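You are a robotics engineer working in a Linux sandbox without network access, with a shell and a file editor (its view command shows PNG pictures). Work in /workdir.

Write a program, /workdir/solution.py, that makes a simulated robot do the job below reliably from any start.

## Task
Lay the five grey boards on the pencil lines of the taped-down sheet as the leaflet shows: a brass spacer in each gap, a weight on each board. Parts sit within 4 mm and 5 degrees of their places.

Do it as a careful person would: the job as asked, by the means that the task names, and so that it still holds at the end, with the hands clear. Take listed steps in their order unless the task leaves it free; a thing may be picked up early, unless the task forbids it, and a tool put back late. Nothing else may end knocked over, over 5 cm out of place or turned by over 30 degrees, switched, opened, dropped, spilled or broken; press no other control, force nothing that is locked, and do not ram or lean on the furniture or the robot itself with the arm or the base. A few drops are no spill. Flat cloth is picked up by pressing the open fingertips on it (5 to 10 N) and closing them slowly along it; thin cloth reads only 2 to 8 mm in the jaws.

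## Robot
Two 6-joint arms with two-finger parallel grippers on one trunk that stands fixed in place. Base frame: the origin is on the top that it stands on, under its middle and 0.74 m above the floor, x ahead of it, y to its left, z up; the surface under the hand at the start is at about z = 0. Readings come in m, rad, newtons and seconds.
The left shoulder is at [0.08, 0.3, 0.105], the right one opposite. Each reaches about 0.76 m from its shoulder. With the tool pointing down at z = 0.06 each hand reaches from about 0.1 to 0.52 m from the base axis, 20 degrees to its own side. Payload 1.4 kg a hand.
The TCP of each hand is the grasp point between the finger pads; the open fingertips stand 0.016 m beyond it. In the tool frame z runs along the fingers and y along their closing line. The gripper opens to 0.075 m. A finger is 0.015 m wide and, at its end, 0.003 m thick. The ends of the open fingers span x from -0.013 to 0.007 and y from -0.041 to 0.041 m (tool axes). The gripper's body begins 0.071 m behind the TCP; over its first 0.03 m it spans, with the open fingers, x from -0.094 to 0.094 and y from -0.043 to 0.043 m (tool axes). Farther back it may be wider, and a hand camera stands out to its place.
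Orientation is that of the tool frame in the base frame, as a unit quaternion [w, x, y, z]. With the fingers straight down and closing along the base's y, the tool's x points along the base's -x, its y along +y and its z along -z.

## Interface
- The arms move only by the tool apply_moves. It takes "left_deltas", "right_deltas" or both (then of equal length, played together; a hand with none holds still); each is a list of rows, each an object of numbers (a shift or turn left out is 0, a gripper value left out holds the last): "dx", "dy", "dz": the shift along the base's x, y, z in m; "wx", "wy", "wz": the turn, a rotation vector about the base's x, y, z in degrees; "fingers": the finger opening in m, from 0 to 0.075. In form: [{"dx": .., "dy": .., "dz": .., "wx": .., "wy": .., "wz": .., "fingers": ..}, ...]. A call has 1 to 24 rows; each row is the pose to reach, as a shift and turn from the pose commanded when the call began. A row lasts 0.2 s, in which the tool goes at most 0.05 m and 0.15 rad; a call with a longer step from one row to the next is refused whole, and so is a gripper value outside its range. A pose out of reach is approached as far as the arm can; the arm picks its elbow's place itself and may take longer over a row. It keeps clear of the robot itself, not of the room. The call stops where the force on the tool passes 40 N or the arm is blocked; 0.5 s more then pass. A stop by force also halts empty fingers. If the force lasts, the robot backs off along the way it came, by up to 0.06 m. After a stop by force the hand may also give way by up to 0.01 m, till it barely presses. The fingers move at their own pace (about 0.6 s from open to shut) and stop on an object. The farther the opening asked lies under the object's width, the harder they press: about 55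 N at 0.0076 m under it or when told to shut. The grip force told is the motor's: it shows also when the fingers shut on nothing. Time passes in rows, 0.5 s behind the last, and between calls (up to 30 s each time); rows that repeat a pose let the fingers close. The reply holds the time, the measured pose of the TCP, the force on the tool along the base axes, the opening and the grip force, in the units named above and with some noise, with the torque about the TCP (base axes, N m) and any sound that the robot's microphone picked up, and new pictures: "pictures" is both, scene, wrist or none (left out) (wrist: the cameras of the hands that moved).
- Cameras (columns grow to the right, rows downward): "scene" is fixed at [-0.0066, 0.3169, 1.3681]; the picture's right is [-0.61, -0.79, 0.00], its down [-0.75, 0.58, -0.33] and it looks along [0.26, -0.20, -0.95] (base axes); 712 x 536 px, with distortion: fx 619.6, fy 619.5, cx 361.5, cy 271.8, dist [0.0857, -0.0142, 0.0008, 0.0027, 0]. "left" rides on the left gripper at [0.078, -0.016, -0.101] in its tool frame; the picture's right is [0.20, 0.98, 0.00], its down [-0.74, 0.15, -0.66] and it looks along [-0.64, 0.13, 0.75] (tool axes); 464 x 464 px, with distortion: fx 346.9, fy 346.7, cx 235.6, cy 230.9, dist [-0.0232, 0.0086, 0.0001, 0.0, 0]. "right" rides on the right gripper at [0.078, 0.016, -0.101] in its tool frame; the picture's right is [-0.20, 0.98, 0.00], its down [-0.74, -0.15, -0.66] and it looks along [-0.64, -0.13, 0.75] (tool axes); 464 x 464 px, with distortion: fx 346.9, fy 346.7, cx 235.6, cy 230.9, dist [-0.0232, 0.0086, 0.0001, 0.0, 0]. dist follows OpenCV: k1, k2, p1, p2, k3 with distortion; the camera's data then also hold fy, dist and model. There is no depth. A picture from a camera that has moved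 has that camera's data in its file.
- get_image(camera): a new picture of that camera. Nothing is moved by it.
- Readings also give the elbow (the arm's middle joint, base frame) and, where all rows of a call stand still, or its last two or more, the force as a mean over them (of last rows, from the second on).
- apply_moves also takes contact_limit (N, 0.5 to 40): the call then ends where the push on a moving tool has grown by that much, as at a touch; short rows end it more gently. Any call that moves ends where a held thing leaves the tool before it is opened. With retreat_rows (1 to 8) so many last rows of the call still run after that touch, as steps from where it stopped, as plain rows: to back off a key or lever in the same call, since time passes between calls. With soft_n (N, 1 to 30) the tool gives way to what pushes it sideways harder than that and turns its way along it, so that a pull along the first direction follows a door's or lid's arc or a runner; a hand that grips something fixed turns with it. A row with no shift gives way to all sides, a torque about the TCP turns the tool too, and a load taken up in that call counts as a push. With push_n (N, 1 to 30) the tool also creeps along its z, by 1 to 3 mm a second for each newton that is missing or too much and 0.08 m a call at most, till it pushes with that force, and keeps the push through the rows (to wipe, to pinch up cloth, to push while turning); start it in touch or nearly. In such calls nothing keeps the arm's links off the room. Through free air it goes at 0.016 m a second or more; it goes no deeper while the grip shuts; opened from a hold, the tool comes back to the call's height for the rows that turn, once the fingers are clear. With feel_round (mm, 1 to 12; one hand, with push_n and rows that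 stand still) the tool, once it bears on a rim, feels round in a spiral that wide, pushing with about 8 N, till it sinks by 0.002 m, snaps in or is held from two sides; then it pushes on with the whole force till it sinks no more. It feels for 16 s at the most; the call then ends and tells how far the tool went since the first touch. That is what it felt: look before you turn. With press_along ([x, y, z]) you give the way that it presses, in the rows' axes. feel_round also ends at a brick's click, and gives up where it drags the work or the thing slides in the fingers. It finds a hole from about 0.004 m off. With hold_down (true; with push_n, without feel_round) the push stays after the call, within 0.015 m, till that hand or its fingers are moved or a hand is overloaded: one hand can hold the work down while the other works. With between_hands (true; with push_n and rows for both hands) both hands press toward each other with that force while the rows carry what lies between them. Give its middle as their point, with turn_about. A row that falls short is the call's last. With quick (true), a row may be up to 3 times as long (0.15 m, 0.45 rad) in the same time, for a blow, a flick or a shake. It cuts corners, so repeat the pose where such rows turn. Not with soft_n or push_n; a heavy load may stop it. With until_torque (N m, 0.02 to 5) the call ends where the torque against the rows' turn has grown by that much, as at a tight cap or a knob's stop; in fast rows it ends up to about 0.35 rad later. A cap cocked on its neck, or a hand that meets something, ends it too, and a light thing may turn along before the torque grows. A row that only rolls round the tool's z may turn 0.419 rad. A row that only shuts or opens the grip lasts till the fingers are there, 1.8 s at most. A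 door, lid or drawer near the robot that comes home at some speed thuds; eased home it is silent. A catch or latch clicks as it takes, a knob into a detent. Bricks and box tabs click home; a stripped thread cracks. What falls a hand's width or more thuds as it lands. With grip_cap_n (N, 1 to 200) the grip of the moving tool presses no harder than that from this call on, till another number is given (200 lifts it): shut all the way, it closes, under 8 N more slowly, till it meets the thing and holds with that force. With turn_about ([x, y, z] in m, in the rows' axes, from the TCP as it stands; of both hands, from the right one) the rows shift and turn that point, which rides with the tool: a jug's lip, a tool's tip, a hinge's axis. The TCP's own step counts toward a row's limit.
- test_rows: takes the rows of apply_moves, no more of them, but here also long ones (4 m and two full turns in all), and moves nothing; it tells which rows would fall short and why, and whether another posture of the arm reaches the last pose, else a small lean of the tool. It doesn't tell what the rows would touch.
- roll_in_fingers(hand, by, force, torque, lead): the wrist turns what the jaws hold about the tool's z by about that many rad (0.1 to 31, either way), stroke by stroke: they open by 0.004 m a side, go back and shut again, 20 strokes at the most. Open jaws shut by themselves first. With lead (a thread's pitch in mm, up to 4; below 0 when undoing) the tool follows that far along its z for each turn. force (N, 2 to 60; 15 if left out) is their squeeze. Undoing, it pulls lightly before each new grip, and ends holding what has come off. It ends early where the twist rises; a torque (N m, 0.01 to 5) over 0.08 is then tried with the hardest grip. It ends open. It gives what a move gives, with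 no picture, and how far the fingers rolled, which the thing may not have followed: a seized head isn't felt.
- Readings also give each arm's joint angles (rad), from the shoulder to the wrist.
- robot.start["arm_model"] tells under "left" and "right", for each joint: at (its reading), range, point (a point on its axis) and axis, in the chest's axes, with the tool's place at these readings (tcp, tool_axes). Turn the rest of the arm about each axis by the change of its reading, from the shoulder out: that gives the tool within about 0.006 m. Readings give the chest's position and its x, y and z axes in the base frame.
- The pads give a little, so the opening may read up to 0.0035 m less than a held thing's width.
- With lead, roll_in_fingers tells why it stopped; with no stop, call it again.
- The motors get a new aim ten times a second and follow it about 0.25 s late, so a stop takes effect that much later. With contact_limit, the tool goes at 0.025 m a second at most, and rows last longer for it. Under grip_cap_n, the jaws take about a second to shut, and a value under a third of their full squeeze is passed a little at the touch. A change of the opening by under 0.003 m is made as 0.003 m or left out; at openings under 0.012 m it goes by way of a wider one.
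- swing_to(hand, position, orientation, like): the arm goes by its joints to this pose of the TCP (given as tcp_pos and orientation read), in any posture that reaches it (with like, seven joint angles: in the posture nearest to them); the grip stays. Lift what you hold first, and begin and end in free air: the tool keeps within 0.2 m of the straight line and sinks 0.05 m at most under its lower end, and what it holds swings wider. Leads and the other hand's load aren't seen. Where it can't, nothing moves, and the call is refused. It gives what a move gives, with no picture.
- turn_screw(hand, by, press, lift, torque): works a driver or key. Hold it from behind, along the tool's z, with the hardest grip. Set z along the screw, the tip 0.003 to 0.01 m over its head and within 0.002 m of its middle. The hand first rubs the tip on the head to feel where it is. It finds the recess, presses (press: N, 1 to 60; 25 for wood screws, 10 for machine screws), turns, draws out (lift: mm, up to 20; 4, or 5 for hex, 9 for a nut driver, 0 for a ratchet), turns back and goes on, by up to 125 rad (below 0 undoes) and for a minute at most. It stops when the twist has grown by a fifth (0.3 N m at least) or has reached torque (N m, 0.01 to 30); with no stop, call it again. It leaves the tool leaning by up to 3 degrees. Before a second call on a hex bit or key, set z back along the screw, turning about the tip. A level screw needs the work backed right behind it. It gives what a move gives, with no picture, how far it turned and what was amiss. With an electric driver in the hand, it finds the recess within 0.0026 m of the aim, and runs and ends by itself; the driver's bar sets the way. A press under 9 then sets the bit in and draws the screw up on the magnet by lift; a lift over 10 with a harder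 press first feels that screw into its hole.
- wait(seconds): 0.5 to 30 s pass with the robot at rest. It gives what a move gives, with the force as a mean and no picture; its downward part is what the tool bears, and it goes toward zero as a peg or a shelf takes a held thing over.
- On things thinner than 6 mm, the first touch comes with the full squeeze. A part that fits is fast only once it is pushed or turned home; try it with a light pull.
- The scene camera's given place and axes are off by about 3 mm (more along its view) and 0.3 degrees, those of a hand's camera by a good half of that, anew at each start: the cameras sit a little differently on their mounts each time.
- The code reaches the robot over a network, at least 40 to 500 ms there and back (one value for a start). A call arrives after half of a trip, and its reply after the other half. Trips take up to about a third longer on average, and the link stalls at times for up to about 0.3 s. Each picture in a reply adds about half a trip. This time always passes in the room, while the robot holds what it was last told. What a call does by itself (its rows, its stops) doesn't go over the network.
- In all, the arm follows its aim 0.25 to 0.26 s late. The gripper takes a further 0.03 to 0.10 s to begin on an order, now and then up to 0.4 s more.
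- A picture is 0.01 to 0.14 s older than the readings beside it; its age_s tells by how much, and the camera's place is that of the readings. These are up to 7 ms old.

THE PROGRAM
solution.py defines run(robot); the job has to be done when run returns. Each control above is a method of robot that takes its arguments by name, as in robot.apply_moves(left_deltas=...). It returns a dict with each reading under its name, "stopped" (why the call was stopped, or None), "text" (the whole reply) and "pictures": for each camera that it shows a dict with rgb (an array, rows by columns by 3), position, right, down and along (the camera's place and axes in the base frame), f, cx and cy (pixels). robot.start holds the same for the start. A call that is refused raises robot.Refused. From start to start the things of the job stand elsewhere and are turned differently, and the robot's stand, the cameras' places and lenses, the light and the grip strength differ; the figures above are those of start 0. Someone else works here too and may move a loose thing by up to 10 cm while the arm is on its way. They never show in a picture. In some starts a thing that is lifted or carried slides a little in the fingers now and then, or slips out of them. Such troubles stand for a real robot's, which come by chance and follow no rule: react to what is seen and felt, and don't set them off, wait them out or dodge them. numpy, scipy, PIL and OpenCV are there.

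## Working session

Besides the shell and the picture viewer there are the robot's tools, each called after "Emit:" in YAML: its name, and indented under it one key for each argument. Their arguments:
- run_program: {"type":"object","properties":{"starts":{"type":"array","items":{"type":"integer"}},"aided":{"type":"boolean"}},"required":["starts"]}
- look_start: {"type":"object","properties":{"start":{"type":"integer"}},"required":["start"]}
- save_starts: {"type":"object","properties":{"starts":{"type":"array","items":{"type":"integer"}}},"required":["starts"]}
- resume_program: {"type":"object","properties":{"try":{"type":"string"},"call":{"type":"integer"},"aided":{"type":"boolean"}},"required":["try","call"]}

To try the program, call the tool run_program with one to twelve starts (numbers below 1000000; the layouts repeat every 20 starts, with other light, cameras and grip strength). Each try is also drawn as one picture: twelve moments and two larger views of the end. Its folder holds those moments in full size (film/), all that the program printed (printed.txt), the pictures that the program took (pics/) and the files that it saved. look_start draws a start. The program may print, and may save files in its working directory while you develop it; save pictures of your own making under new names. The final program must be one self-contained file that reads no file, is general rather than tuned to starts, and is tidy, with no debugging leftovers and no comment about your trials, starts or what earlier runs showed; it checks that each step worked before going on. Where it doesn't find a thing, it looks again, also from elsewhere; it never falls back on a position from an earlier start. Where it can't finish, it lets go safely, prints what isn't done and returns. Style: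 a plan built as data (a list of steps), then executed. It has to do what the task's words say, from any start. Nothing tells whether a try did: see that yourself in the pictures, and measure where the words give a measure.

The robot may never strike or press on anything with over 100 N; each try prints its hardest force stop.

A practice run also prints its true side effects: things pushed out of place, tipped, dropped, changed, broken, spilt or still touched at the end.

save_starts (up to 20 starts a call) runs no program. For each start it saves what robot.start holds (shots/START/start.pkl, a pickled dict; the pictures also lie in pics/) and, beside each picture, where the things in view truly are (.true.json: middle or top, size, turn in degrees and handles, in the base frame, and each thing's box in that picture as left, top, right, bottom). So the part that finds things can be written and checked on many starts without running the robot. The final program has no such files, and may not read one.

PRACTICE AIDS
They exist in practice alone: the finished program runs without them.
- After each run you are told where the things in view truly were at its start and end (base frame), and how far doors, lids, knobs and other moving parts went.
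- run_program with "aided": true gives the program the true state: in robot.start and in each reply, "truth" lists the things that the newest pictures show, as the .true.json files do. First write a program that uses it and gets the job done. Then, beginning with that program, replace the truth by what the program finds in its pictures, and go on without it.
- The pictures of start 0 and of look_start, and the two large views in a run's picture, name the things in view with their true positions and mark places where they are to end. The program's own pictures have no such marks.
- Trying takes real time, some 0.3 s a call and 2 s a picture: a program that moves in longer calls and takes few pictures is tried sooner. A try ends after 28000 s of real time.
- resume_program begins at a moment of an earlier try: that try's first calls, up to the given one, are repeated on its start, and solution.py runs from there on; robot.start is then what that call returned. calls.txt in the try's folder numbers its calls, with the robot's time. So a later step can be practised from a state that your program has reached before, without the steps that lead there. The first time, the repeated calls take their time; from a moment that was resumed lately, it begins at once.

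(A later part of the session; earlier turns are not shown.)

```bash
cd /workdir && ls && wc -l src/* && cat mk.sh dev_x.py dev_log.py && cat src/p1_geometry.py src/p2_arm.py
```

```text
base.py
cal0.py
dev_e5.py
dev_e6.py
dev_e7.py
dev_log.py
dev_x.py
dl.py
lib0.py
mk.sh
old
pics
plot.py
runs
sh.py
shots
solution.py
src
start0
t1.py
t10.py
t11.py
t12.py
t13.py
t2.py
t3.py
t4.py
t5.py
t6.py
t7.py
t8.py
t9.py
v
vis0.py
   96 src/p1_geometry.py
  240 src/p2_arm.py
  202 src/p3_room.py
  237 src/p4_view.py
  297 src/p5_things.py
  180 src/p6_look.py
  189 src/p7_plan.py
  154 src/p8_handle.py
  167 src/p9_job.py
 1762 total
#!/bin/bash
cat src/p*.py "$@" > solution.py
UPTO=4; TRIES=4


import pickle, time, traceback
LOG=[]; EV=[]; STATE={}
def note(*a):
    EV.append(' '.join(str(x) for x in a)); open('events.txt','a').write('%5d %6.0f '%(STATE['robot'].n,STATE['robot'].t)+EV[-1]+'\n')
class Spy:
    def __init__(s,r): s.r=r; s.start=r.start; s.n=0; s.t=0; s.truth=None
    def __getattr__(s,k):
        if k.startswith('__'): raise AttributeError(k)
        f=getattr(s.r,k)
        def g(**kw):
            r=f(**kw); s.n+=1; s.t=r.get('t',s.t) or s.t
            if k=='get_image': s.truth=r.get('truth')
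            if r.get('stopped'): note('STOP',r['text'][:300].replace('\n',' | '))
            for key in r:
                if 'sound' in key or 'heard' in key: note('SOUND',r[key])
            s.last=r
            return r
        return g
    def __reduce__(s): return (int,())
def keep(v,arm=None):
    job=STATE.get('job'); v.index=len(LOG)
    LOG.append(dict(tag=STATE.get('tag'),picture=dict(v.picture,rgb=cv2.imencode('.png',v.picture['rgb'])[1]),camera=v.camera,hand=v.hand_hulls,name=arm.name if arm else 'scene',white=None if arm is None else arm.white,
      joints=None if arm is None else arm.joints,aim=None if arm is None else arm.aim,tool=None if arm is None else arm.tool,width=None if arm is None else arm.width,truth=STATE['robot'].truth,call=STATE['robot'].n,
      things=[(t.kind.name,t.pose.copy(),t.laid,arm is not None and t is arm.holding) for t in job.room.things] if job and job.room else []))
_vi=View.__init__
def _init(s,picture,camera,white=None,hand=(),doubt=2*MM): _vi(s,picture,camera,white,hand,doubt); s.hand_hulls=hand
View.__init__=_init
_hv=hand_view
def hand_view(arm):
    v=_hv(arm); keep(v,arm); return v
_sv=scene_view
def scene_view(robot,sheet=None):
    v=_sv(robot,sheet); keep(v); return v
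def f1(v,k=1e3): return '['+' '.join('%.1f'%(x*k) for x in v)+']'
def wrap(name,after=None,tag=True):
    f=globals()[name]
    def g(*a,**k):
        old=STATE.get('tag')
        if tag: STATE['tag']=name
        try: r=f(*a,**k)
        finally: STATE['tag']=old
        if after: after(r,*a,**k)
        return r
    globals()[name]=g
def _fit(r,thing,views,spread,reach=0.012):
    if STATE.get('tag') in('locate','put') and reach!=0.01:
        d=difference(r[0],thing.pose); note('  fit',STATE['tag'],thing.kind.name,[v.index for v in views],'%.2f'%r[1],f1(d[3:]),f1(d[:3],1/DEG))
    STATE.setdefault('fits',[]).append((STATE.get('tag'),thing.kind.name,[v.index for v in views],thing.pose,r[0],r[1])) if STATE.get('tag') in('locate','put') else 0
wrap('fit',_fit,False)
def _sight(r,room,arm):
    LOG[-1]['drift']=r[1]
wrap('sight',_sight,False)
wrap('calibrate',lambda r,room,arm:note('calibrated',arm.name,len(LOG)))
wrap('look_round',lambda r,room,*a:note('stock',len(LOG),' '.join(sorted(t.kind.name[0]+t.kind.name.split()[-1][:2] for t in room.things))))
wrap('best_move',lambda m,*a:note('MOVE',m.thing.kind.name,f1(m.thing.middle),m.arm.name,'cost %.0f'%m.cost,'tilt %.0f'%(np.arccos(min(1,-m.tool[2,2]))/DEG),'w',m.grip.width,'final' if m.final else 'relay'))
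wrap('locate'); wrap('put',lambda r,room,arm,*a:note('  put')); wrap('pick',lambda r,room,m:note('  picked, width',m.arm.width)); wrap('slide',lambda r,room,arm,*a:note('  slid',arm.name))
_ease=Arm.ease
def ease(s,tools,shake=1.8,rest=8,**o):
    _ease(s,tools,shake,rest,**o); STATE.setdefault('ease',[]).append((s.name,STATE.get('tag'),s.load,shake,rest,tools[-1],s.tool,s.postures(tools[-1]),s.joints,s.aim,s.trim.copy(),STATE['robot'].n))
Arm.ease=ease
_adv=Job.advance
def checkpoint(job):
    STATE.setdefault('points',{})[STATE['robot'].n]=pickle.dumps(dict(sheet=job.room.sheet,full=np.packbits(job.room.full),things=[(t.kind.name,t.pose,t.laid) for t in job.room.things],
        parts={PLAN.index(k):job.room.things.index(t) for k,t in job.parts.items()},
        arms=[{k:v for k,v in a.__dict__.items() if k not in('robot','sight','holding')} for a in job.arms],sights=[(dict(a.sight.picture,rgb=None),np.packbits(a.sight.free)) for a in job.arms]))
def advance(s,step,whim):
    checkpoint(s); note('ADVANCE',step); _adv(s,step,whim)
    if step in s.parts:
        g=s.goal(step); d=difference(inverse(g)@nearest_like(s.parts[step],g),np.eye(4)); note('  => fault %.2f'%s.fault(step),f1(d[3:]),f1(d[:3],1/DEG))
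Job.advance=advance
_print=print
def print(*a): note('PRINT',*a)
_ji=Job.__init__
def _jinit(s,robot): _ji(s,robot); STATE['job']=s
Job.__init__=_jinit
def restore(job,blob):
    d=pickle.loads(blob); KK={k.name:k for k in GRIPS}
    for a,e,(p,free) in zip(job.arms,d['arms'],d['sights']):
        a.__dict__.update(e); a.sight=View(dict(p,rgb=np.zeros((464,464,3),np.uint8)),np.eye(4)); a.sight.free=np.unpackbits(free)[:464*464].reshape(464,464)>0
    job.room=Room(d['sheet'],job.arms); job.room.full=np.unpackbits(d['full'])[:job.room.full.size].reshape(ROOM_CELLS)>0
    job.room.things=[Thing(KK[n],p,l) for n,p,l in d['things']]; job.parts={PLAN[k]:job.room.things[i] for k,i in d['parts'].items()}
RESUME=None; UPTO=None
_run=run
def run(robot):
    spy=STATE['robot']=Spy(robot)
    if UPTO: del PLAN[UPTO:]
    if RESUME:
        import base64; Job.prepare=lambda s:restore(s,base64.b64decode(RESUME[1])); spy.n=RESUME[0]
        if not spy.start.get('pictures') or 'left' not in spy.start['pictures'] or 'right' not in spy.start['pictures']:
            fake=dict(right=[1,0,0],down=[0,1,0],along=[0,0,1],position=[0,0,0]); spy.start=dict(spy.start,pictures=dict(left=fake,right=fake))
    try: _run(spy)
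    except Exception: note('CRASH',traceback.format_exc()[-1500:]); _print('crash')
    finally:
        job=STATE['job']; note('END',len(LOG),'views')
        data=dict(views=LOG,fits=STATE.get('fits'),ease=STATE.get('ease'),points=STATE.get('points'),sheet=job.room.sheet if job.room else None,things=[(t.kind.name,t.pose,t.laid) for t in job.room.things] if job.room else [])
        for a in job.arms: data[a.name]=dict(errors=a.errors,sightings=a.sightings,mount=a.nominal_mount,white=a.white)
        pickle.dump(data,open('data.pkl','wb'))
"""Lay out the five boards of a box on the pencil lines, with spacers and weights.

The arms are first calibrated on the pencil lines, the table is surveyed with the hand
cameras, and then the leaflet's steps (see PLAN) are done and checked one by one.
All lengths are in metres and all poses are 4 x 4 matrices in the table's frame.
"""
import copy
import itertools
from dataclasses import dataclass
from functools import cached_property

import cv2
import numpy as np
from scipy import ndimage
from scipy.spatial.transform import Rotation

X, Y, Z = np.eye(3)
DEG, MM = np.pi / 180, 1e-3
DOWN = np.diag([-1.0, 1.0, -1.0])


class Trouble(Exception):
    """Something did not work as it was meant to."""


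# ---------------------------------------------------------------- poses

def turn(vector):
    """Rotation matrices of rotation vectors."""
    vector = np.array(vector, float)
    return Rotation.from_rotvec(vector.reshape(-1, 3)).as_matrix().reshape(vector.shape + (3,))


def about(axis, angle):
    return turn(np.multiply.outer(angle, axis))


def pose(rotation=np.eye(3), place=(0, 0, 0)):
    place = np.asarray(place, float)
    result = np.zeros(np.broadcast_shapes(rotation.shape[:-2], place.shape[:-1]) + (4, 4))
    result[..., :3, :3], result[..., :3, 3], result[..., 3, 3] = rotation, place, 1
    return result


def shift(*place):
    return pose(place=place[0] if len(place) == 1 else place)


def inverse(frame):
    return np.linalg.inv(frame)


def carried(frame, points):
    """Points given in a frame, in the axes that the frame is given in."""
    return np.asarray(points) @ np.swapaxes(frame[..., :3, :3], -1, -2) + (
        frame[:3, 3] if frame.ndim == 2 else frame[..., None, :3, 3])


def difference(to, start):
    """Turn and shift (six numbers) that lead from one pose to another."""
    rotation = to[..., :3, :3] @ np.swapaxes(start[..., :3, :3], -1, -2)
    vector = Rotation.from_matrix(rotation.reshape(-1, 3, 3)).as_rotvec()
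    return np.concatenate([vector.reshape(rotation.shape[:-1]),
                           to[..., :3, 3] - start[..., :3, 3]], axis=-1)


def nudged(frame, step):
    """The pose after a turn about its own origin and a shift."""
    return pose(turn(step[..., :3]) @ frame[..., :3, :3], frame[..., :3, 3] + step[..., 3:])


def line(start, end, step):
    """Poses that lead straight from one to another, at most a step apart."""
    way = difference(end, start)
    count = int(max(length(way[3:]) / step, length(way[:3]) / (5 * step))) + 1
    return nudged(start, np.outer(np.arange(1, count + 1) / count, way))


def turned(frame, pivot, rotation):
    """The pose after a turn about a point."""
    return shift(pivot) @ pose(rotation) @ shift(-pivot) @ frame


def length(vector):
    return np.linalg.norm(vector, axis=-1)


def unit(vector):
    return vector / (length(vector)[..., None] + 1e-12)


def grid(*axes):
    """All combinations of the given values, one in a row."""
    return np.stack(np.meshgrid(*axes, indexing="ij"), axis=-1).reshape(-1, len(axes))


# ---------------------------------------------------------------- the arms

JOINT_LOW = np.array([-2.583, -1.536, 0.035, -1.536, 0.035, -2.059])
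JOINT_HIGH = np.array([3.019, 2.059, 3.054, 1.536, 3.107, 2.059])
SHOULDER = np.array([0.02, 0, 0.105])
UPPER_ARM, FOREARM, WRIST_LINK = 0.264, np.array([0.245, 0, 0.06]), 0.074
WRIST_TO_TCP = np.array([0.044, 0, 0.1663])
LINK_MASSES = (1.4, 1.0, 0.45, 0.4, 0.7)
WIDEST = 0.075

# Ways in which the true arm differs from its readings: usual value and spread.
ARM_ERRORS = {
    "offset": (np.zeros(6), np.array([1, 0.5, 0.5, 2.5, 2, 3.5]) * DEG),
    "flex": (np.array([0, 0.045, 0.11, 0.2, 0.13, 0]) * DEG,
             np.array([0.001, 0.03, 0.04, 0.1, 0.1, 0.1]) * DEG),
    "play": (np.array([0, 0.18, 0, 0.03, 0.1, 0.04]) * DEG,
             np.array([0.001, 0.1, 0.05, 0.06, 0.06, 0.05]) * DEG),
    "lag": (np.array([-0.07, 0, -0.01, -0.02, 0, -0.035]) * DEG, np.full(6, 0.03 * DEG)),
    "stand": (np.array([-0.1 * DEG, -0.7 * DEG, 0, 0, 0, 0]),
              np.array([0.3 * DEG, 0.45 * DEG, 0.01 * DEG, 15 * MM, 10 * MM, 3 * MM])),
    "mount": (np.zeros(6), np.array([0.18 * DEG] * 3 + [1.5 * MM, 1.5 * MM, 2.2 * MM])),
}
USUAL_ERRORS, ERROR_SPREAD = (np.array(column) for column in zip(*ARM_ERRORS.values()))
SIGHTING_NOISE = np.array([0.12 * DEG] * 3 + [0.45 * MM] * 3)
# How far (rad) a joint's aim leads before the joint breaks loose, and its N m per rad.
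STICTION = np.array([3, 7, 6, 4.5, 5, 7]) * 1e-3
STIFFNESS = np.array([80, 80, 80, 40, 10, 10])


def forward(side, joints):
    """Tool pose, joint places and joint axes of an arm, reckoned from its foot."""
    swing = about(Z, -side * joints[..., 0])
    pitches = np.cumsum(joints[..., 1:4] - [0, np.pi / 2, np.pi / 2], axis=-1)
    upper, fore, link = (swing @ about(Y, pitches[..., i]) for i in range(3))
    shoulder = swing @ SHOULDER
    elbow = shoulder + UPPER_ARM * upper[..., 2]
    knuckle = elbow + fore @ FOREARM
    wrist = knuckle - WRIST_LINK * link[..., 2]
    hand = (link @ about(X, side * (joints[..., 4] - np.pi / 2))
            @ about(Z, side * joints[..., 5]) @ DOWN)
    places = np.stack([shoulder, shoulder, elbow, knuckle, wrist, wrist], axis=-2)
    axes = np.stack([-side * swing[..., 2], swing[..., 1], swing[..., 1], swing[..., 1],
                     side * link[..., 0], -side * hand[..., 2]], axis=-2)
    return pose(hand, wrist + hand @ WRIST_TO_TCP), places, axes


def backward(side, tool):
    """Joint angles for tool poses, and how much stretch of the arm they leave."""
    wrist = tool[..., :3, 3] - tool[..., :3, :3] @ WRIST_TO_TCP - SHOULDER[2] * Z
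    bearing = np.arctan2(wrist[..., 1], wrist[..., 0])
    hand = about(Z, -bearing) @ tool[..., :3, :3] @ DOWN
    pitch = np.arctan2(hand[..., 0, 2], hand[..., 2, 2])
    out = length(wrist[..., :2]) - SHOULDER[0] + WRIST_LINK * np.sin(pitch)
    up = wrist[..., 2] + WRIST_LINK * np.cos(pitch)
    span, a, b = np.hypot(out, up), UPPER_ARM, length(FOREARM)
    shoulder = np.arctan2(out, up) - np.arccos(
        np.clip((a * a + span * span - b * b) / (2 * a * span), -1, 1))
    elbow = np.arctan2(FOREARM[2], FOREARM[0]) + np.arccos(
        np.clip((span * span - a * a - b * b) / (2 * a * b), -1, 1))
    joints = np.stack([-side * bearing, shoulder, elbow, pitch + np.pi - shoulder - elbow,
                       np.pi / 2 - side * np.arcsin(np.clip(hand[..., 1, 2], -1, 1)),
                       side * np.arctan2(hand[..., 1, 0], hand[..., 1, 1])], axis=-1)
    return joints, a + b - span


def gravity_torques(side, joints, load):
    tool, places, axes = forward(side, joints)
    middles = [(places[..., i, :] + places[..., i + 1, :]) / 2 for i in (1, 2, 3)]
    middles += [places[..., 4, :], places[..., 5, :] + tool[..., :3, :3] @ [0.012, 0, 0.07],
                tool[..., :3, 3]]
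    torques = np.zeros(joints.shape)
    for last, (mass, middle) in enumerate(zip(LINK_MASSES + (load,), middles), start=2):
        moment = np.cross(middle[..., None, :] - places, -9.81 * mass * Z)
        torques[..., :last] += (moment * axes).sum(-1)[..., :last]
    return torques


def camera_pose(picture):
    axes = np.array([picture["right"], picture["down"], picture["along"]]).T
    return pose(Rotation.from_matrix(axes).as_matrix(), picture["position"])


class Arm:
    """One arm. It takes and gives true poses, and makes up for the friction in its joints."""

    def __init__(self, robot, name):
        self.robot, self.name = robot, name
        self.side = 1 if name == "left" else -1
        self.foot = shift(0.06, 0.3 * self.side, 0)
        self.errors, self.sightings = USUAL_ERRORS.copy(), []
        self.doubt = np.diag(ERROR_SPREAD.ravel() ** 2)
        self.trim = np.zeros(6)
        self.holding = self.held = None  # a thing, and its pose in the tool frame
        self.white = self.sight = None  # the paper's colour, and the camera's field, in its pictures
        self.read(robot.start)
        self.nominal_mount = (inverse(self.foot @ forward(self.side, self.joints)[0])
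                              @ camera_pose(robot.start["pictures"][name]))

    def read(self, reply, aim=None):
        w, x, y, z = reply[self.name + "_orientation"]
        tool = pose(Rotation.from_quat([x, y, z, w]).as_matrix(), reply[self.name + "_tcp_pos"])
        self.joints = backward(self.side, inverse(self.foot) @ tool)[0]
        self.aim, self.width = self.joints if aim is None else aim, reply[self.name + "_width"]
        if self.holding:
            self.holding.pose = self.tool @ self.held

    @property
    def load(self):
        return self.holding.kind.mass if self.holding else 0.0

    # From readings to true poses and back.

    def slack(self, joints, push, errors):
        torques = gravity_torques(self.side, joints, self.load)
        offset, flex, play, lag = errors[:4]
        return offset + flex * torques + play * np.tanh(torques / 0.05) + lag * np.tanh(push / 1e-3)

    def stand(self, errors):
        return nudged(self.foot, errors[4])

    def tool_at(self, joints, push=0.0, errors=None):
        errors = self.errors if errors is None else errors
        return self.stand(errors) @ forward(self.side, joints + self.slack(joints, push, errors))[0]

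    def mount(self, errors=None):
        """The camera's pose in the tool frame."""
        return nudged(self.nominal_mount, (self.errors if errors is None else errors)[5])

    @property
    def tool(self):
        return self.tool_at(self.joints, self.aim - self.joints)

    def solve(self, tool, push=0.0):
        """Joint readings for true tool poses, and how far (rad) each keeps from a limit."""
        true, stretch = backward(self.side, inverse(self.stand(self.errors)) @ tool)
        joints = true - self.slack(true - self.errors[0], push, self.errors)
        room = np.minimum(joints - JOINT_LOW, JOINT_HIGH - joints).min(-1)
        return joints, np.minimum(room, 8 * stretch)

    def camera_at(self, joints, push, errors):
        return self.tool_at(joints, push, errors) @ self.mount(errors)

    def calibrate(self, camera):
        """Take in that the camera is now seen to have this true pose."""
        self.sightings.append((self.joints, self.aim - self.joints, camera))
        joints, pushes, cameras = (np.array(column) for column in zip(*self.sightings))
        ahead = shift(0, 0, 0.15)

        def misfit(scaled):
            errors = USUAL_ERRORS + scaled.reshape(-1, 6) * ERROR_SPREAD
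            reckoned = self.camera_at(joints, pushes, errors)
            return (difference(reckoned @ ahead, cameras @ ahead) / SIGHTING_NOISE).ravel()

        scaled = ((self.errors - USUAL_ERRORS) / ERROR_SPREAD).ravel()
        ones = np.eye(scaled.size)
        for _ in range(3):
            now = misfit(scaled)
            slopes = np.array([misfit(scaled + 1e-3 * one) - now for one in ones]).T / 1e-3
            weights = 1 / (1 + (now / 3) ** 2) if len(joints) > 5 else np.ones(now.size)
            certainty = slopes.T * weights @ slopes + ones
            scaled = scaled - np.linalg.solve(certainty, slopes.T * weights @ now + scaled)
        self.errors = USUAL_ERRORS + scaled.reshape(-1, 6) * ERROR_SPREAD
        self.doubt = np.linalg.inv(certainty) * np.outer(ERROR_SPREAD, ERROR_SPREAD)

    # Moving.

    def send(self, aims, fingers=None, step=0.04, **options):
        """Command the joints through these aims, in rows that are short enough."""
        rows, last = [], self.aim
        for aim in aims:
            for count in itertools.count(1):
                part = np.linspace(last, aim, count + 1)
                tools = forward(self.side, part)[0]
                steps = difference(tools[1:], tools[:-1])
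                if length(steps[:, 3:]).max() < step and length(steps[:, :3]).max() < 0.14:
                    break
            rows += list(part[1:])
            last = aim
        for first in range(0, len(rows), 24):
            part = np.array(rows[first:first + 24])
            steps = difference(forward(self.side, part)[0], forward(self.side, self.aim)[0])
            names = ("wx", "wy", "wz", "dx", "dy", "dz")
            deltas = [dict(zip(names, (row / ([DEG] * 3 + [1] * 3)).tolist())) for row in steps]
            if fingers is not None:
                deltas = [dict(row, fingers=float(fingers)) for row in deltas]
            reply = self.robot.apply_moves(**{self.name + "_deltas": deltas}, **options)
            stopped = reply["stopped"] or next((key for key in reply if "out of reach" in key), None)
            self.read(reply, None if stopped else part[-1])
            if stopped:
                raise Trouble(f"the {self.name} arm stopped short ({stopped})")

    def sag(self, joints):
        """How far the joints' aims have to lead to bear the load."""
        torques = gravity_torques(self.side, joints, 0) - gravity_torques(self.side, joints, self.load)
        return torques / STIFFNESS + self.trim

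    def follow(self, path, **options):
        """Pass through joint readings; each joint's aim leads by its friction."""
        path = np.array(path)
        leads = STICTION / 2 * np.tanh(np.diff(path, axis=0, prepend=[self.joints]) / 2e-3)
        self.send(path + leads + self.sag(path), **options)

    def postures(self, tools):
        joints, room = self.solve(np.asarray(tools))
        if room.min() < 0.005:
            raise Trouble(f"the {self.name} arm cannot reach there")
        return joints

    def glide(self, tool, step=0.012, **options):
        """Move the tool in a straight line."""
        self.follow(self.postures(line(self.tool, tool, step)), **options)

    def ease(self, tools, shake=1.8, rest=8, **options):
        """Move through poses while a fading shake keeps the joints from sticking."""
        path = self.postures([*tools, *[tools[-1]] * rest])
        rows = np.arange(len(path))
        sizes = np.interp(rows, [len(path) - rest - 2, len(path) - 2, len(path) - 1], [shake, 0.5, 0])
        shakes = np.outer(sizes * (-1) ** rows, STICTION * [1, 1, 1, -1, 1, 1])
        self.send(path + shakes + self.sag(path), **options)

    def settle(self, tool, within=1.5 * MM, **options):
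        """Come to rest at a pose in free air, and learn what the aims need for that."""
        for _ in range(4):
            self.ease(line(self.tool, tool, 0.008), **options)
            miss = length(difference(tool, self.tool)[3:])
            if miss < 0.012:
                self.trim = np.clip(self.trim + 0.6 * (self.postures(tool) - self.joints), -0.03, 0.03)
            if miss < within:
                break
        if miss > within + 3 * MM:
            raise Trouble(f"the {self.name} hand is held up by something")

    def grip(self, fingers, **options):
        self.send([self.aim] * 2, fingers=fingers, **options)

    def relax(self):
        """Stop pressing on whatever the tool touches."""
        self.send([self.joints + self.trim])
```

```bash
cd /workdir && cat src/p3_room.py src/p4_view.py
```

```text
# ---------------------------------------------------------------- shapes

@dataclass
class Solid:
    """An upright box or cylinder in a thing's frame; `size` is x, y (or diameter) and height."""
    size: tuple
    bottom: float = 0.0
    round: bool = False
    stuff: str = ""

    @cached_property
    def corners(self):
        x, y, height = self.size
        ring = (about(Z, np.arange(24) * 15 * DEG) @ X * x / 2 if self.round
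                else grid([-x / 2, x / 2], [-y / 2, y / 2], [0]))
        return np.vstack([ring + self.bottom * Z, ring + (self.bottom + height) * Z])

    def distance(self, points):
        beyond = np.abs(points - (self.bottom + self.size[2] / 2) * Z) - np.array(self.size) / 2
        if self.round:
            beyond[..., :2] = (length(points[..., :2]) - self.size[0] / 2)[..., None] - [0, 1]
        return length(np.maximum(beyond, 0)) + np.minimum(beyond.max(-1), 0)


# Cross-sections of a finger: tool z, inner and outer face (from the pad), back and front edge.
FINGER = np.array([[16, 0, 3.2, -7.5, 6.5], [-13, 0.5, 8.5, -25, 6.5],
                   [-50, 3, 27, -68, 6], [-66, 4, 28, -88, 6]]) * MM
# Balls round the rest of the hand: tool x, y, z and radius.
HAND_BALLS = np.vstack([
    grid([-0.079, -0.056, -0.032, -0.009], np.linspace(-0.035, 0.035, 4), [-0.083], [0.016]),
    grid([-0.044], [0], [-0.115, -0.145, -0.175], [0.036]),
    [[0.02, 0, -0.112, 0.02], [0.05, 0, -0.112, 0.02]],
    grid([0.086], [-0.016, 0.016], [-0.11], [0.022])])


def finger_hulls(width):
    """Corners of convex pieces that make up the two fingers."""
    for sign in (-1, 1):
        sections = [grid([back, front], sign * (width / 2 + np.array([inner, outer])), [z])
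                    for z, inner, outer, back, front in FINGER]
        yield from (np.vstack(pair) for pair in zip(sections, sections[1:]))


def hand_balls(width):
    """Balls (x, y, z, radius) on the hand; the farther from the tips, the more margin."""
    balls = [HAND_BALLS]
    for z in np.array([16, 7, -3, -13, -25, -37, -50, -66]) * MM:
        inner, outer, back, front = (np.interp(-z, -FINGER[:, 0], c) for c in FINGER.T[1:])
        across = np.linspace(back, front, int((front - back) / 0.016) + 2)
        faces = width / 2 + np.array([inner, outer])
        balls.append(grid(across, np.r_[-faces, faces], [z], [0.04 * (FINGER[0, 0] - z)]))
    return np.vstack(balls)


def balls_on(hulls):
    """Points (x, y, z, 0) on the corners of hulls and midway between them."""
    corners = [hull[::len(hull) // 16 + 1] for hull in hulls]
    points = np.vstack([(hull[:, None] + hull)[np.triu_indices(len(hull))] / 2 for hull in corners])
    cells = np.unique(np.rint(points / 0.012), axis=0, return_index=True)[1]
    return np.c_[points[cells], np.zeros(len(cells))]


# ---------------------------------------------------------------- the room

SHEET_HEIGHT, PAPER, MAT = 0.012, 0.29, 0.32
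MAT_BLOCK = Solid((MAT, MAT, 0.1), -0.1)
STAND_POST = Solid((0.1, 0.1, 1.4), round=True)
ARM_COLUMN = Solid((0.11, 0.11, 0.15), round=True)
CELL, ROOM_CORNER, ROOM_CELLS = 0.01, np.array([-0.15, -0.75, 0.055]), (105, 151, 30)
LOW_CLUTTER, TALL_CLUTTER = 0.13, 0.3
TOUCH = 1000


class Room:
    """What the arms have to keep clear of: known things, and space not yet seen to be free."""

    def __init__(self, sheet, arms):
        self.sheet, self.things = sheet, []
        self.fixed = [(sheet, MAT_BLOCK), (np.eye(4), STAND_POST)]
        self.fixed += [(arm.foot, ARM_COLUMN) for arm in arms]
        cells = ROOM_CORNER + CELL * grid(*map(np.arange, ROOM_CELLS))
        beyond = carried(inverse(sheet), cells)[:, 0] > MAT / 2
        low = cells[:, 2] < np.where(beyond, TALL_CLUTTER, LOW_CLUTTER)
        self.full = (low & (self.ground(cells) == 0)).reshape(ROOM_CELLS)

    def ground(self, points):
        """The height of the table or the sheet under points."""
        return SHEET_HEIGHT * (np.abs(carried(inverse(self.sheet), points)[..., :2]).max(-1) < MAT / 2)

    def clear_away(self, free):
        """Take cells out of the unseen space, and with them all that would float above them."""
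        self.full[self.full] = ~free
        self.full = np.logical_and.accumulate(self.full, axis=2)
        self.__dict__.pop("depth", None)

    @property
    def unseen(self):
        return ROOM_CORNER + CELL * np.argwhere(self.full)

    @cached_property
    def depth(self):
        """How deep each cell lies in unseen space (below zero: how far from it)."""
        return CELL * np.where(self.full, ndimage.distance_transform_edt(self.full) - 0.5,
                               0.5 - ndimage.distance_transform_edt(~self.full))

    def clearance(self, points, ignore=None):
        """How far points keep from the table and from all that is known."""
        solids = self.fixed + [(thing.pose, solid) for thing in self.things
                               if thing is not ignore for solid in thing.kind.solids]
        least = points[..., 2].copy()
        low, high = points.min(-2), points.max(-2)
        for frame, solid in solids:
            place = frame[:3, 3]
            near = length(place - np.clip(place, low, high)) < length(solid.size) + 0.06
            away = solid.distance(carried(inverse(frame), points[near]))
            least[near] = np.minimum(least[near], away)
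        return least

    def intrusion(self, points, radii):
        """How far sets of balls reach into unseen space, with a margin."""
        cells = np.moveaxis((points - ROOM_CORNER) / CELL, -1, 0)
        depth = ndimage.map_coordinates(self.depth, cells, order=1, mode="nearest")
        under = np.maximum(ROOM_CORNER[2] - 0.03 - points[..., 2], 0)
        return np.maximum(depth - under + radii + 0.006, 0).max(-1)

    def risk(self, arm, joints, width, load=None, ignore=None, margin=0.02, floor=0.0):
        """A cost for each of some postures; it is over TOUCH where the arm would touch something."""
        hand = hand_balls(width)
        balls = hand if load is None else np.vstack([hand, load])
        places = carried(arm.stand(arm.errors), forward(arm.side, joints + arm.errors[0])[1])
        shoulder, elbow, knuckle = (places[:, None, i] for i in (1, 2, 3))
        points = carried(arm.tool_at(joints), balls[:, :3])
        share = np.clip(((points - shoulder) * (elbow - shoulder)).sum(-1) / UPPER_ARM ** 2, 0, 1)
        own = (length(points - shoulder - share[..., None] * (elbow - shoulder)) - balls[:, 3]).min(1)
        forearm = knuckle + np.array([0, 0.2, 0.4])[:, None] * (elbow - knuckle)
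        points, radii = np.hstack([points, forearm]), np.r_[balls[:, 3], [0.04] * 3]
        away = self.clearance(points, ignore) - radii
        tips = np.r_[balls[:, 2] > -0.02, [False] * 3]
        gaps = np.stack([away[:, tips].min(1) / (0.4 * margin), away[:, ~tips].min(1) / margin,
                         (own - 0.04) / 0.035])
        lowness = np.maximum(floor - (points[..., 2] - radii).min(1), 0)
        return ((20 * np.clip(1 - gaps, 0, 2) ** 2).sum(0) + TOUCH * (gaps.min(0) < 0)
                + 1000 * (self.intrusion(points, radii) + lowness))


# ---------------------------------------------------------------- ways through the room

def raised(arm, joints, rise):
    """A posture above this one; the tool tilts and draws in as far as reach demands."""
    tool = arm.tool_at(joints)
    out = unit((tool[:3, 3] - arm.foot[:3, 3]) * [1, 1, 0])
    tilt, back = grid(np.arange(0, 61, 6) * DEG, np.arange(0, 0.16, 0.02)).T
    steps = np.hstack([np.outer(tilt, np.cross(out, Z)), rise * Z - np.outer(back, out)])
    postures, room = arm.solve(nudged(tool, steps))
    return postures[np.argmin(tilt + 8 * back + 100 * (room < 0.05))] if room.max() > 0.05 else joints


def best_way(room, arm, goal, width):
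    """The lowest clear path of joint readings to a posture, and its cost."""
    load = balls_on(arm.holding.hulls(inverse(arm.tool))) if arm.holding else None
    ends = np.array([arm.joints, goal])
    heights = arm.tool_at(ends)[:, 2, 3]

    def risk(joints):
        return room.risk(arm, joints, width, load, arm.holding, floor=0.05)

    at_ends, options = risk(ends), []
    for level in (0, 0.085, 0.115, 0.15, 0.2, 0.26, 0.33):
        if level and level <= heights.min():
            continue
        above = [raised(arm, joints, level - height) if level > height else joints
                 for joints, height in zip(ends, heights)]
        for detour in ([], [rest_posture(arm, 20 * DEG)]):
            corners = np.array([ends[0], above[0], *detour, above[1], goal])
            samples = np.vstack([np.linspace(a, b, int(np.abs(b - a).max() / 0.04) + 2)
                                 for a, b in zip(corners, corners[1:])])
            risks = risk(samples)
            excused = at_ends * np.exp(-(length(samples[:, None] - ends) / 0.25) ** 4)
            excess = np.maximum(risks - excused.max(1), 0).max()
            steps = length(np.diff(corners, axis=0))
            options.append((excess + risks.mean() + 10 * level + 5 * len(detour), corners[1:][steps > 0]))
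            if excess < 5:
                break
        if options[-1][0] < 10 * level + 1:
            break
    return min(options, key=lambda option: option[0])


def travel(room, arm, goal, fingers=None):
    cost, path = best_way(room, arm, goal, max(arm.width, fingers or 0))
    if cost > 0.9 * TOUCH:
        raise Trouble(f"the {arm.name} arm has no clear way")
    if len(path):
        arm.follow(path, fingers=fingers)


def rest_posture(arm, bearing=75 * DEG):
    """The arm drawn in, with the hand high and turned out to its own side."""
    outward = about(Z, bearing * arm.side)
    return backward(arm.side, pose(outward @ about(Y, -25 * DEG) @ DOWN, outward @ [0.2, 0, 0.23]))[0]


# ---------------------------------------------------------------- pictures

def sample(image, pixels):
    """Values of an image at fractional pixel positions (column, row)."""
    where = [pixels[..., 1], pixels[..., 0]]
    if image.ndim == 3:
        return np.stack([sample(image[..., i], pixels) for i in range(image.shape[2])], -1)
    return ndimage.map_coordinates(image, where, order=1, mode="nearest", output=np.float32)


def materials(rgb):
    """Which pixels show which material, judged by their colour against the paper's."""
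    red, green, blue = np.moveaxis(np.log(cv2.GaussianBlur(rgb, (0, 0), 1.1) + 0.02), 2, 0)
    warm, tint = red - blue, green - (red + blue) / 2
    brass = tint > np.maximum(0.125, 0.035 + 0.15 * warm)
    iron = (tint > 0.06) & (warm < 0.15) & (green < -0.8)
    return {"brass": brass & ~iron, "iron": iron,
            "card": (warm > 0.095) & (warm < 0.27) & (np.abs(tint - 0.015) < 0.03),
            "wood": (warm > 0.35) & ~brass,
            "table": (warm < -0.025) & (tint < 0.035) & (green > -1.15)}


class View:
    """A picture with the true pose of its camera, which may be off by about `doubt`.

    `free` marks the pixels that are not blocked, at first by the hulls of the hand.
    """

    def __init__(self, picture, camera, white=None, hand=(), doubt=2 * MM):
        self.picture, self.camera, self.doubt = picture, camera, doubt
        rgb = picture["rgb"].astype(np.float32) / np.float32(255 if white is None else white)
        self.smooth, self.stuff = cv2.GaussianBlur(rgb, (0, 0), 0.6), materials(rgb)
        self.shade = np.log(cv2.GaussianBlur(rgb.mean(2), (0, 0), 0.7) + 0.02)
        self.free = np.pad(~self.shadow(hand, 4)[2:-2, 2:-2], 2)

    def but(self, **changes):
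        view = copy.copy(self)
        view.__dict__.update(changes)
        return view

    def past(self, things):
        """The view without what these things cover."""
        hulls = [hull for thing in things for hull in thing.hulls()]
        return self.but(free=self.free & ~self.shadow(hulls, 3))

    @property
    def place(self):
        return self.camera[:3, 3]

    def pixels_for(self, size, point):
        return size * self.picture["f"] / length(point - self.place)

    def local(self, points):
        return (points - self.place) @ self.camera[:3, :3]

    def project(self, points):
        local, lens = self.local(points), self.picture
        x, y = np.moveaxis(np.clip(local[..., :2] / np.maximum(local[..., 2:], 1e-4), -2, 2), -1, 0)
        k1, k2, p1, p2, k3 = lens["dist"]
        r2 = np.minimum(x * x + y * y, 1.5)
        scale = 1 + r2 * (k1 + r2 * (k2 + r2 * k3))
        return np.stack([
            (x * scale + 2 * p1 * x * y + p2 * (r2 + 2 * x * x)) * lens["f"] + lens["cx"],
            (y * scale + 2 * p2 * x * y + p1 * (r2 + 2 * y * y)) * lens["fy"] + lens["cy"]], -1)

    def slopes(self, points, normals, pivot):
        """How far points move along picture directions as their thing turns and shifts."""
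        local = self.local(points)
        inward = -(normals * local[:, :2]).sum(1) / local[:, 2]
        pull = np.c_[normals, inward] * self.picture["f"] / local[:, 2:] @ self.camera[:3, :3].T
        return np.hstack([np.cross(points - pivot, pull), pull])

    def shadow(self, hulls, grow=0):
        """The pixels that convex hulls cover."""
        mask = np.zeros(self.shade.shape, np.uint8)
        for hull in hulls:
            if self.local(hull)[:, 2].max() > 0:
                outline = cv2.convexHull(self.project(hull).astype(np.float32))
                cv2.fillConvexPoly(mask, np.rint(outline * 16).astype(np.int32), 1, shift=4)
        kernel = cv2.getStructuringElement(cv2.MORPH_ELLIPSE, (2 * abs(grow) + 1,) * 2)
        return (cv2.dilate if grow > 0 else cv2.erode)(mask, kernel) > 0

    def on(self, mask, pixels):
        """A mask's values at pixel positions; outside the picture, those of its rim."""
        column, row = np.moveaxis(np.rint(pixels).astype(int), -1, 0)
        return mask[np.clip(row, 0, mask.shape[0] - 1), np.clip(column, 0, mask.shape[1] - 1)]

    def shows(self, points, mask=True):
        """Whether points lie on free pixels, or on those free pixels that a mask marks."""
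        return self.on(self.free & mask, self.project(points))


def hand_view(arm):
    picture = arm.robot.get_image(camera=arm.name)["pictures"][arm.name]
    tool, reach = arm.tool, arm.side * (arm.width / 2 + np.array([-0.034, 0.03]))
    hulls = [*finger_hulls(arm.width), grid([-0.02, 0.008], reach, [-0.074, -0.063]),
             grid([-0.094, 0.004], [-0.048, 0.048], [-0.1, -0.071])]
    return View(picture, tool @ arm.mount(), arm.white, [carried(tool, hull) for hull in hulls])


def scene_view(robot, sheet=None):
    picture = robot.get_image(camera="scene")["pictures"]["scene"]
    view = View(picture, camera_pose(picture))
    return view if sheet is None else View(picture, view.camera, paper_white(view, sheet), doubt=5 * MM)


def paper_white(view, sheet):
    points = carried(sheet, grid(*[np.linspace(-0.12, 0.12, 25)] * 2, [0]))
    colours = sample(view.picture["rgb"], view.project(points[view.shows(points)]))
    return np.median(colours[colours.sum(1) >= np.percentile(colours.sum(1), 60)], axis=0)


def refine(start, measure, spread, reaches):
    """Fit a pose to picture measurements, which are sought less and less far from it.

    `spread` tells how far the pose may well be turned and shifted, and goes on for any further
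    unknowns. `measure(pose, reach, *further)` gives slopes, misses and weights.
    """
    change, hold = np.zeros(len(spread)), 1 / np.asarray(spread) ** 2
    for reach in reaches:
        slopes, misses, weights = measure(nudged(start, change[:6]), reach, *change[6:])
        change += np.linalg.solve(slopes.T * weights @ slopes + np.diag(hold),
                                  slopes.T * weights @ misses - hold * change)
    return nudged(start, change[:6]), change[6:]


def edge_points(corners, spacing):
    """Points along the sides of a polygon, and the direction of their side."""
    points, ways = [], []
    for a, b in zip(corners, np.roll(corners, -1, axis=0)):
        count = max(int(length(b - a) / spacing), 2)
        points.append(a + np.linspace(0.05, 0.95, count)[:, None] * (b - a))
        ways.append(np.tile(unit(b - a), (count, 1)))
    return np.vstack(points), np.vstack(ways)


def rectangle(x, y, z=0.0):
    return np.array([[-x, -y, 2 * z], [x, -y, 2 * z], [x, y, 2 * z], [-x, y, 2 * z]]) / 2


def across(view, points, ways):
    """Pixels of edge points, with unit vectors along and across the edge in the picture."""
    pixels = view.project(points)
    along = unit(view.project(points + MM * ways) - pixels)
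    return pixels, along, along[:, ::-1] * [1, -1]


# ---------------------------------------------------------------- the sheet

FLOOR_SIZE, WALL_HEIGHT, GAP, BOARD = (0.13, 0.11), 0.05, 0.006, 0.0023
PENCIL = 0.5 * MM


def pencil_lines():
    x, y = FLOOR_SIZE
    out = GAP + WALL_HEIGHT / 2
    outlines = [(0, 0, x, y)]
    outlines += [(0, sign * (y / 2 + out), x, WALL_HEIGHT) for sign in (-1, 1)]
    outlines += [(sign * (x / 2 + out), 0, WALL_HEIGHT, y) for sign in (-1, 1)]
    lines = [edge_points(rectangle(a + PENCIL, b + PENCIL) + [u, v, 0], 0.003)
             for u, v, a, b in outlines]
    return [np.vstack(column) for column in zip(*lines)]


LINE_POINTS, LINE_WAYS = pencil_lines()


def find_sheet(view):
    """The rough pose of the white sheet on its dark mat, or None."""
    step = 0.003
    xs, ys = np.arange(-0.1, 0.8, step), np.arange(-0.65, 0.65, step)
    pixels = view.project(grid(xs, ys, [SHEET_HEIGHT])).reshape(len(xs), len(ys), 2)
    shade, seen = sample(view.shade, pixels), view.on(view.free, pixels)
    shade = np.where(seen, shade - np.median(shade[seen]), 0).astype(np.float32)
    offsets = grid(*[np.arange(-76, 77) * step] * 2, [0])
    best = (0.7, None)
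    for yaw in np.arange(-45, 45) * DEG:
        ring = np.abs(offsets @ about(Z, yaw)).max(1).reshape(153, 153)
        paper = np.abs(ring - PAPER / 2 + 0.006) < 0.006
        mat = (ring > PAPER / 2) & (ring < MAT / 2 - 0.003)
        kernel = (paper / paper.sum() - mat / mat.sum()).astype(np.float32)
        contrast = cv2.filter2D(shade, -1, kernel, borderType=cv2.BORDER_CONSTANT)
        i, j = np.unravel_index(contrast.argmax(), contrast.shape)
        if contrast[i, j] > best[0]:
            best = contrast[i, j], pose(about(Z, yaw), [xs[i], ys[j], SHEET_HEIGHT])
    return best[1]


def line_misses(view, sheet, reach):
    """For the pencil lines in a view: slopes, misses in pixels, and where a line was found."""
    points, offsets = carried(sheet, LINE_POINTS), np.arange(-reach - 3, reach + 3.1, 0.5)
    pixels, along, normals = across(view, points, LINE_WAYS @ sheet[:3, :3].T)
    scan = pixels[:, None] + offsets[:, None] * normals[:, None]
    profile = np.mean([sample(view.shade, scan + k * along[:, None]) for k in range(-2, 3)], 0)
    free = ndimage.minimum_filter1d(view.on(view.free, scan), 13, axis=1)[:, 6:-6]
    sides = np.minimum(profile[:, :-12], profile[:, 12:])
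    bare = np.abs(profile[:, :-12] - profile[:, 12:]) < 0.1
    dark = (sides - profile[:, 6:-6]) * (free & bare)
    best, rows = dark.argmax(1), np.arange(len(points))
    window = best[:, None] + np.arange(13)
    core = sides[rows, best, None] - 0.3 * dark[rows, best, None] - profile[rows[:, None], window]
    core = np.maximum(core, 0)
    misses = (core * offsets[window]).sum(1) / (core.sum(1) + 1e-9)
    return view.slopes(points, normals, sheet[:3, 3]), misses, dark[rows, best] > 0.03


def fit_lines(view, guesses):
    """The pose at which the bare sheet's pencil lines appear in a view, or None."""
    ground = cv2.morphologyEx(view.shade, cv2.MORPH_CLOSE, np.ones((7, 7)))
    paper = (ground > np.percentile(ground, 90) - 0.7) & view.free
    paper = ndimage.binary_erosion(paper, np.ones((7, 7)))
    away = ndimage.distance_transform_edt((ground - view.shade) * paper < 0.06)
    downhill = -np.dstack(np.gradient(cv2.GaussianBlur(away, (0, 0), 1))[::-1])

    def roughly(sheet, reach):
        points = carried(sheet, LINE_POINTS[::3])
        pixels = view.project(points)
        misses = sample(away, pixels)
        weights = view.on(paper, pixels) / (1 + (misses / reach) ** 2) ** 2 / reach ** 2
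        return view.slopes(points, sample(downhill, pixels), sheet[:3, 3]), misses, weights

    def agreement(sheet):
        pixels = view.project(carried(sheet, LINE_POINTS))
        return (view.on(paper, pixels) * (np.exp(-sample(away, pixels) ** 2 / 2) - 0.4)).sum()

    def finely(sheet, reach):
        slopes, misses, found = line_misses(view, sheet, 1)
        return slopes, misses, 10 * found / (1 + (misses / reach) ** 2)

    spread = [0.06] * 3 + [0.03] * 3
    tries = [refine(guess, roughly, spread, (20, 12, 8, 5, 4, 3, 2, 2, 1.5))[0] for guess in guesses]
    sheet = refine(max(tries, key=agreement), finely, spread, (1, 1, 0.5, 0.5, 0.5))[0]
    _, misses, found = line_misses(view, sheet, 1)
    matched, in_sight = (found & (np.abs(misses) < 0.5)).sum(), view.shows(carried(sheet, LINE_POINTS)).sum()
    return sheet if matched > max(0.65 * in_sight, 0.45 * len(LINE_POINTS)) else None
```

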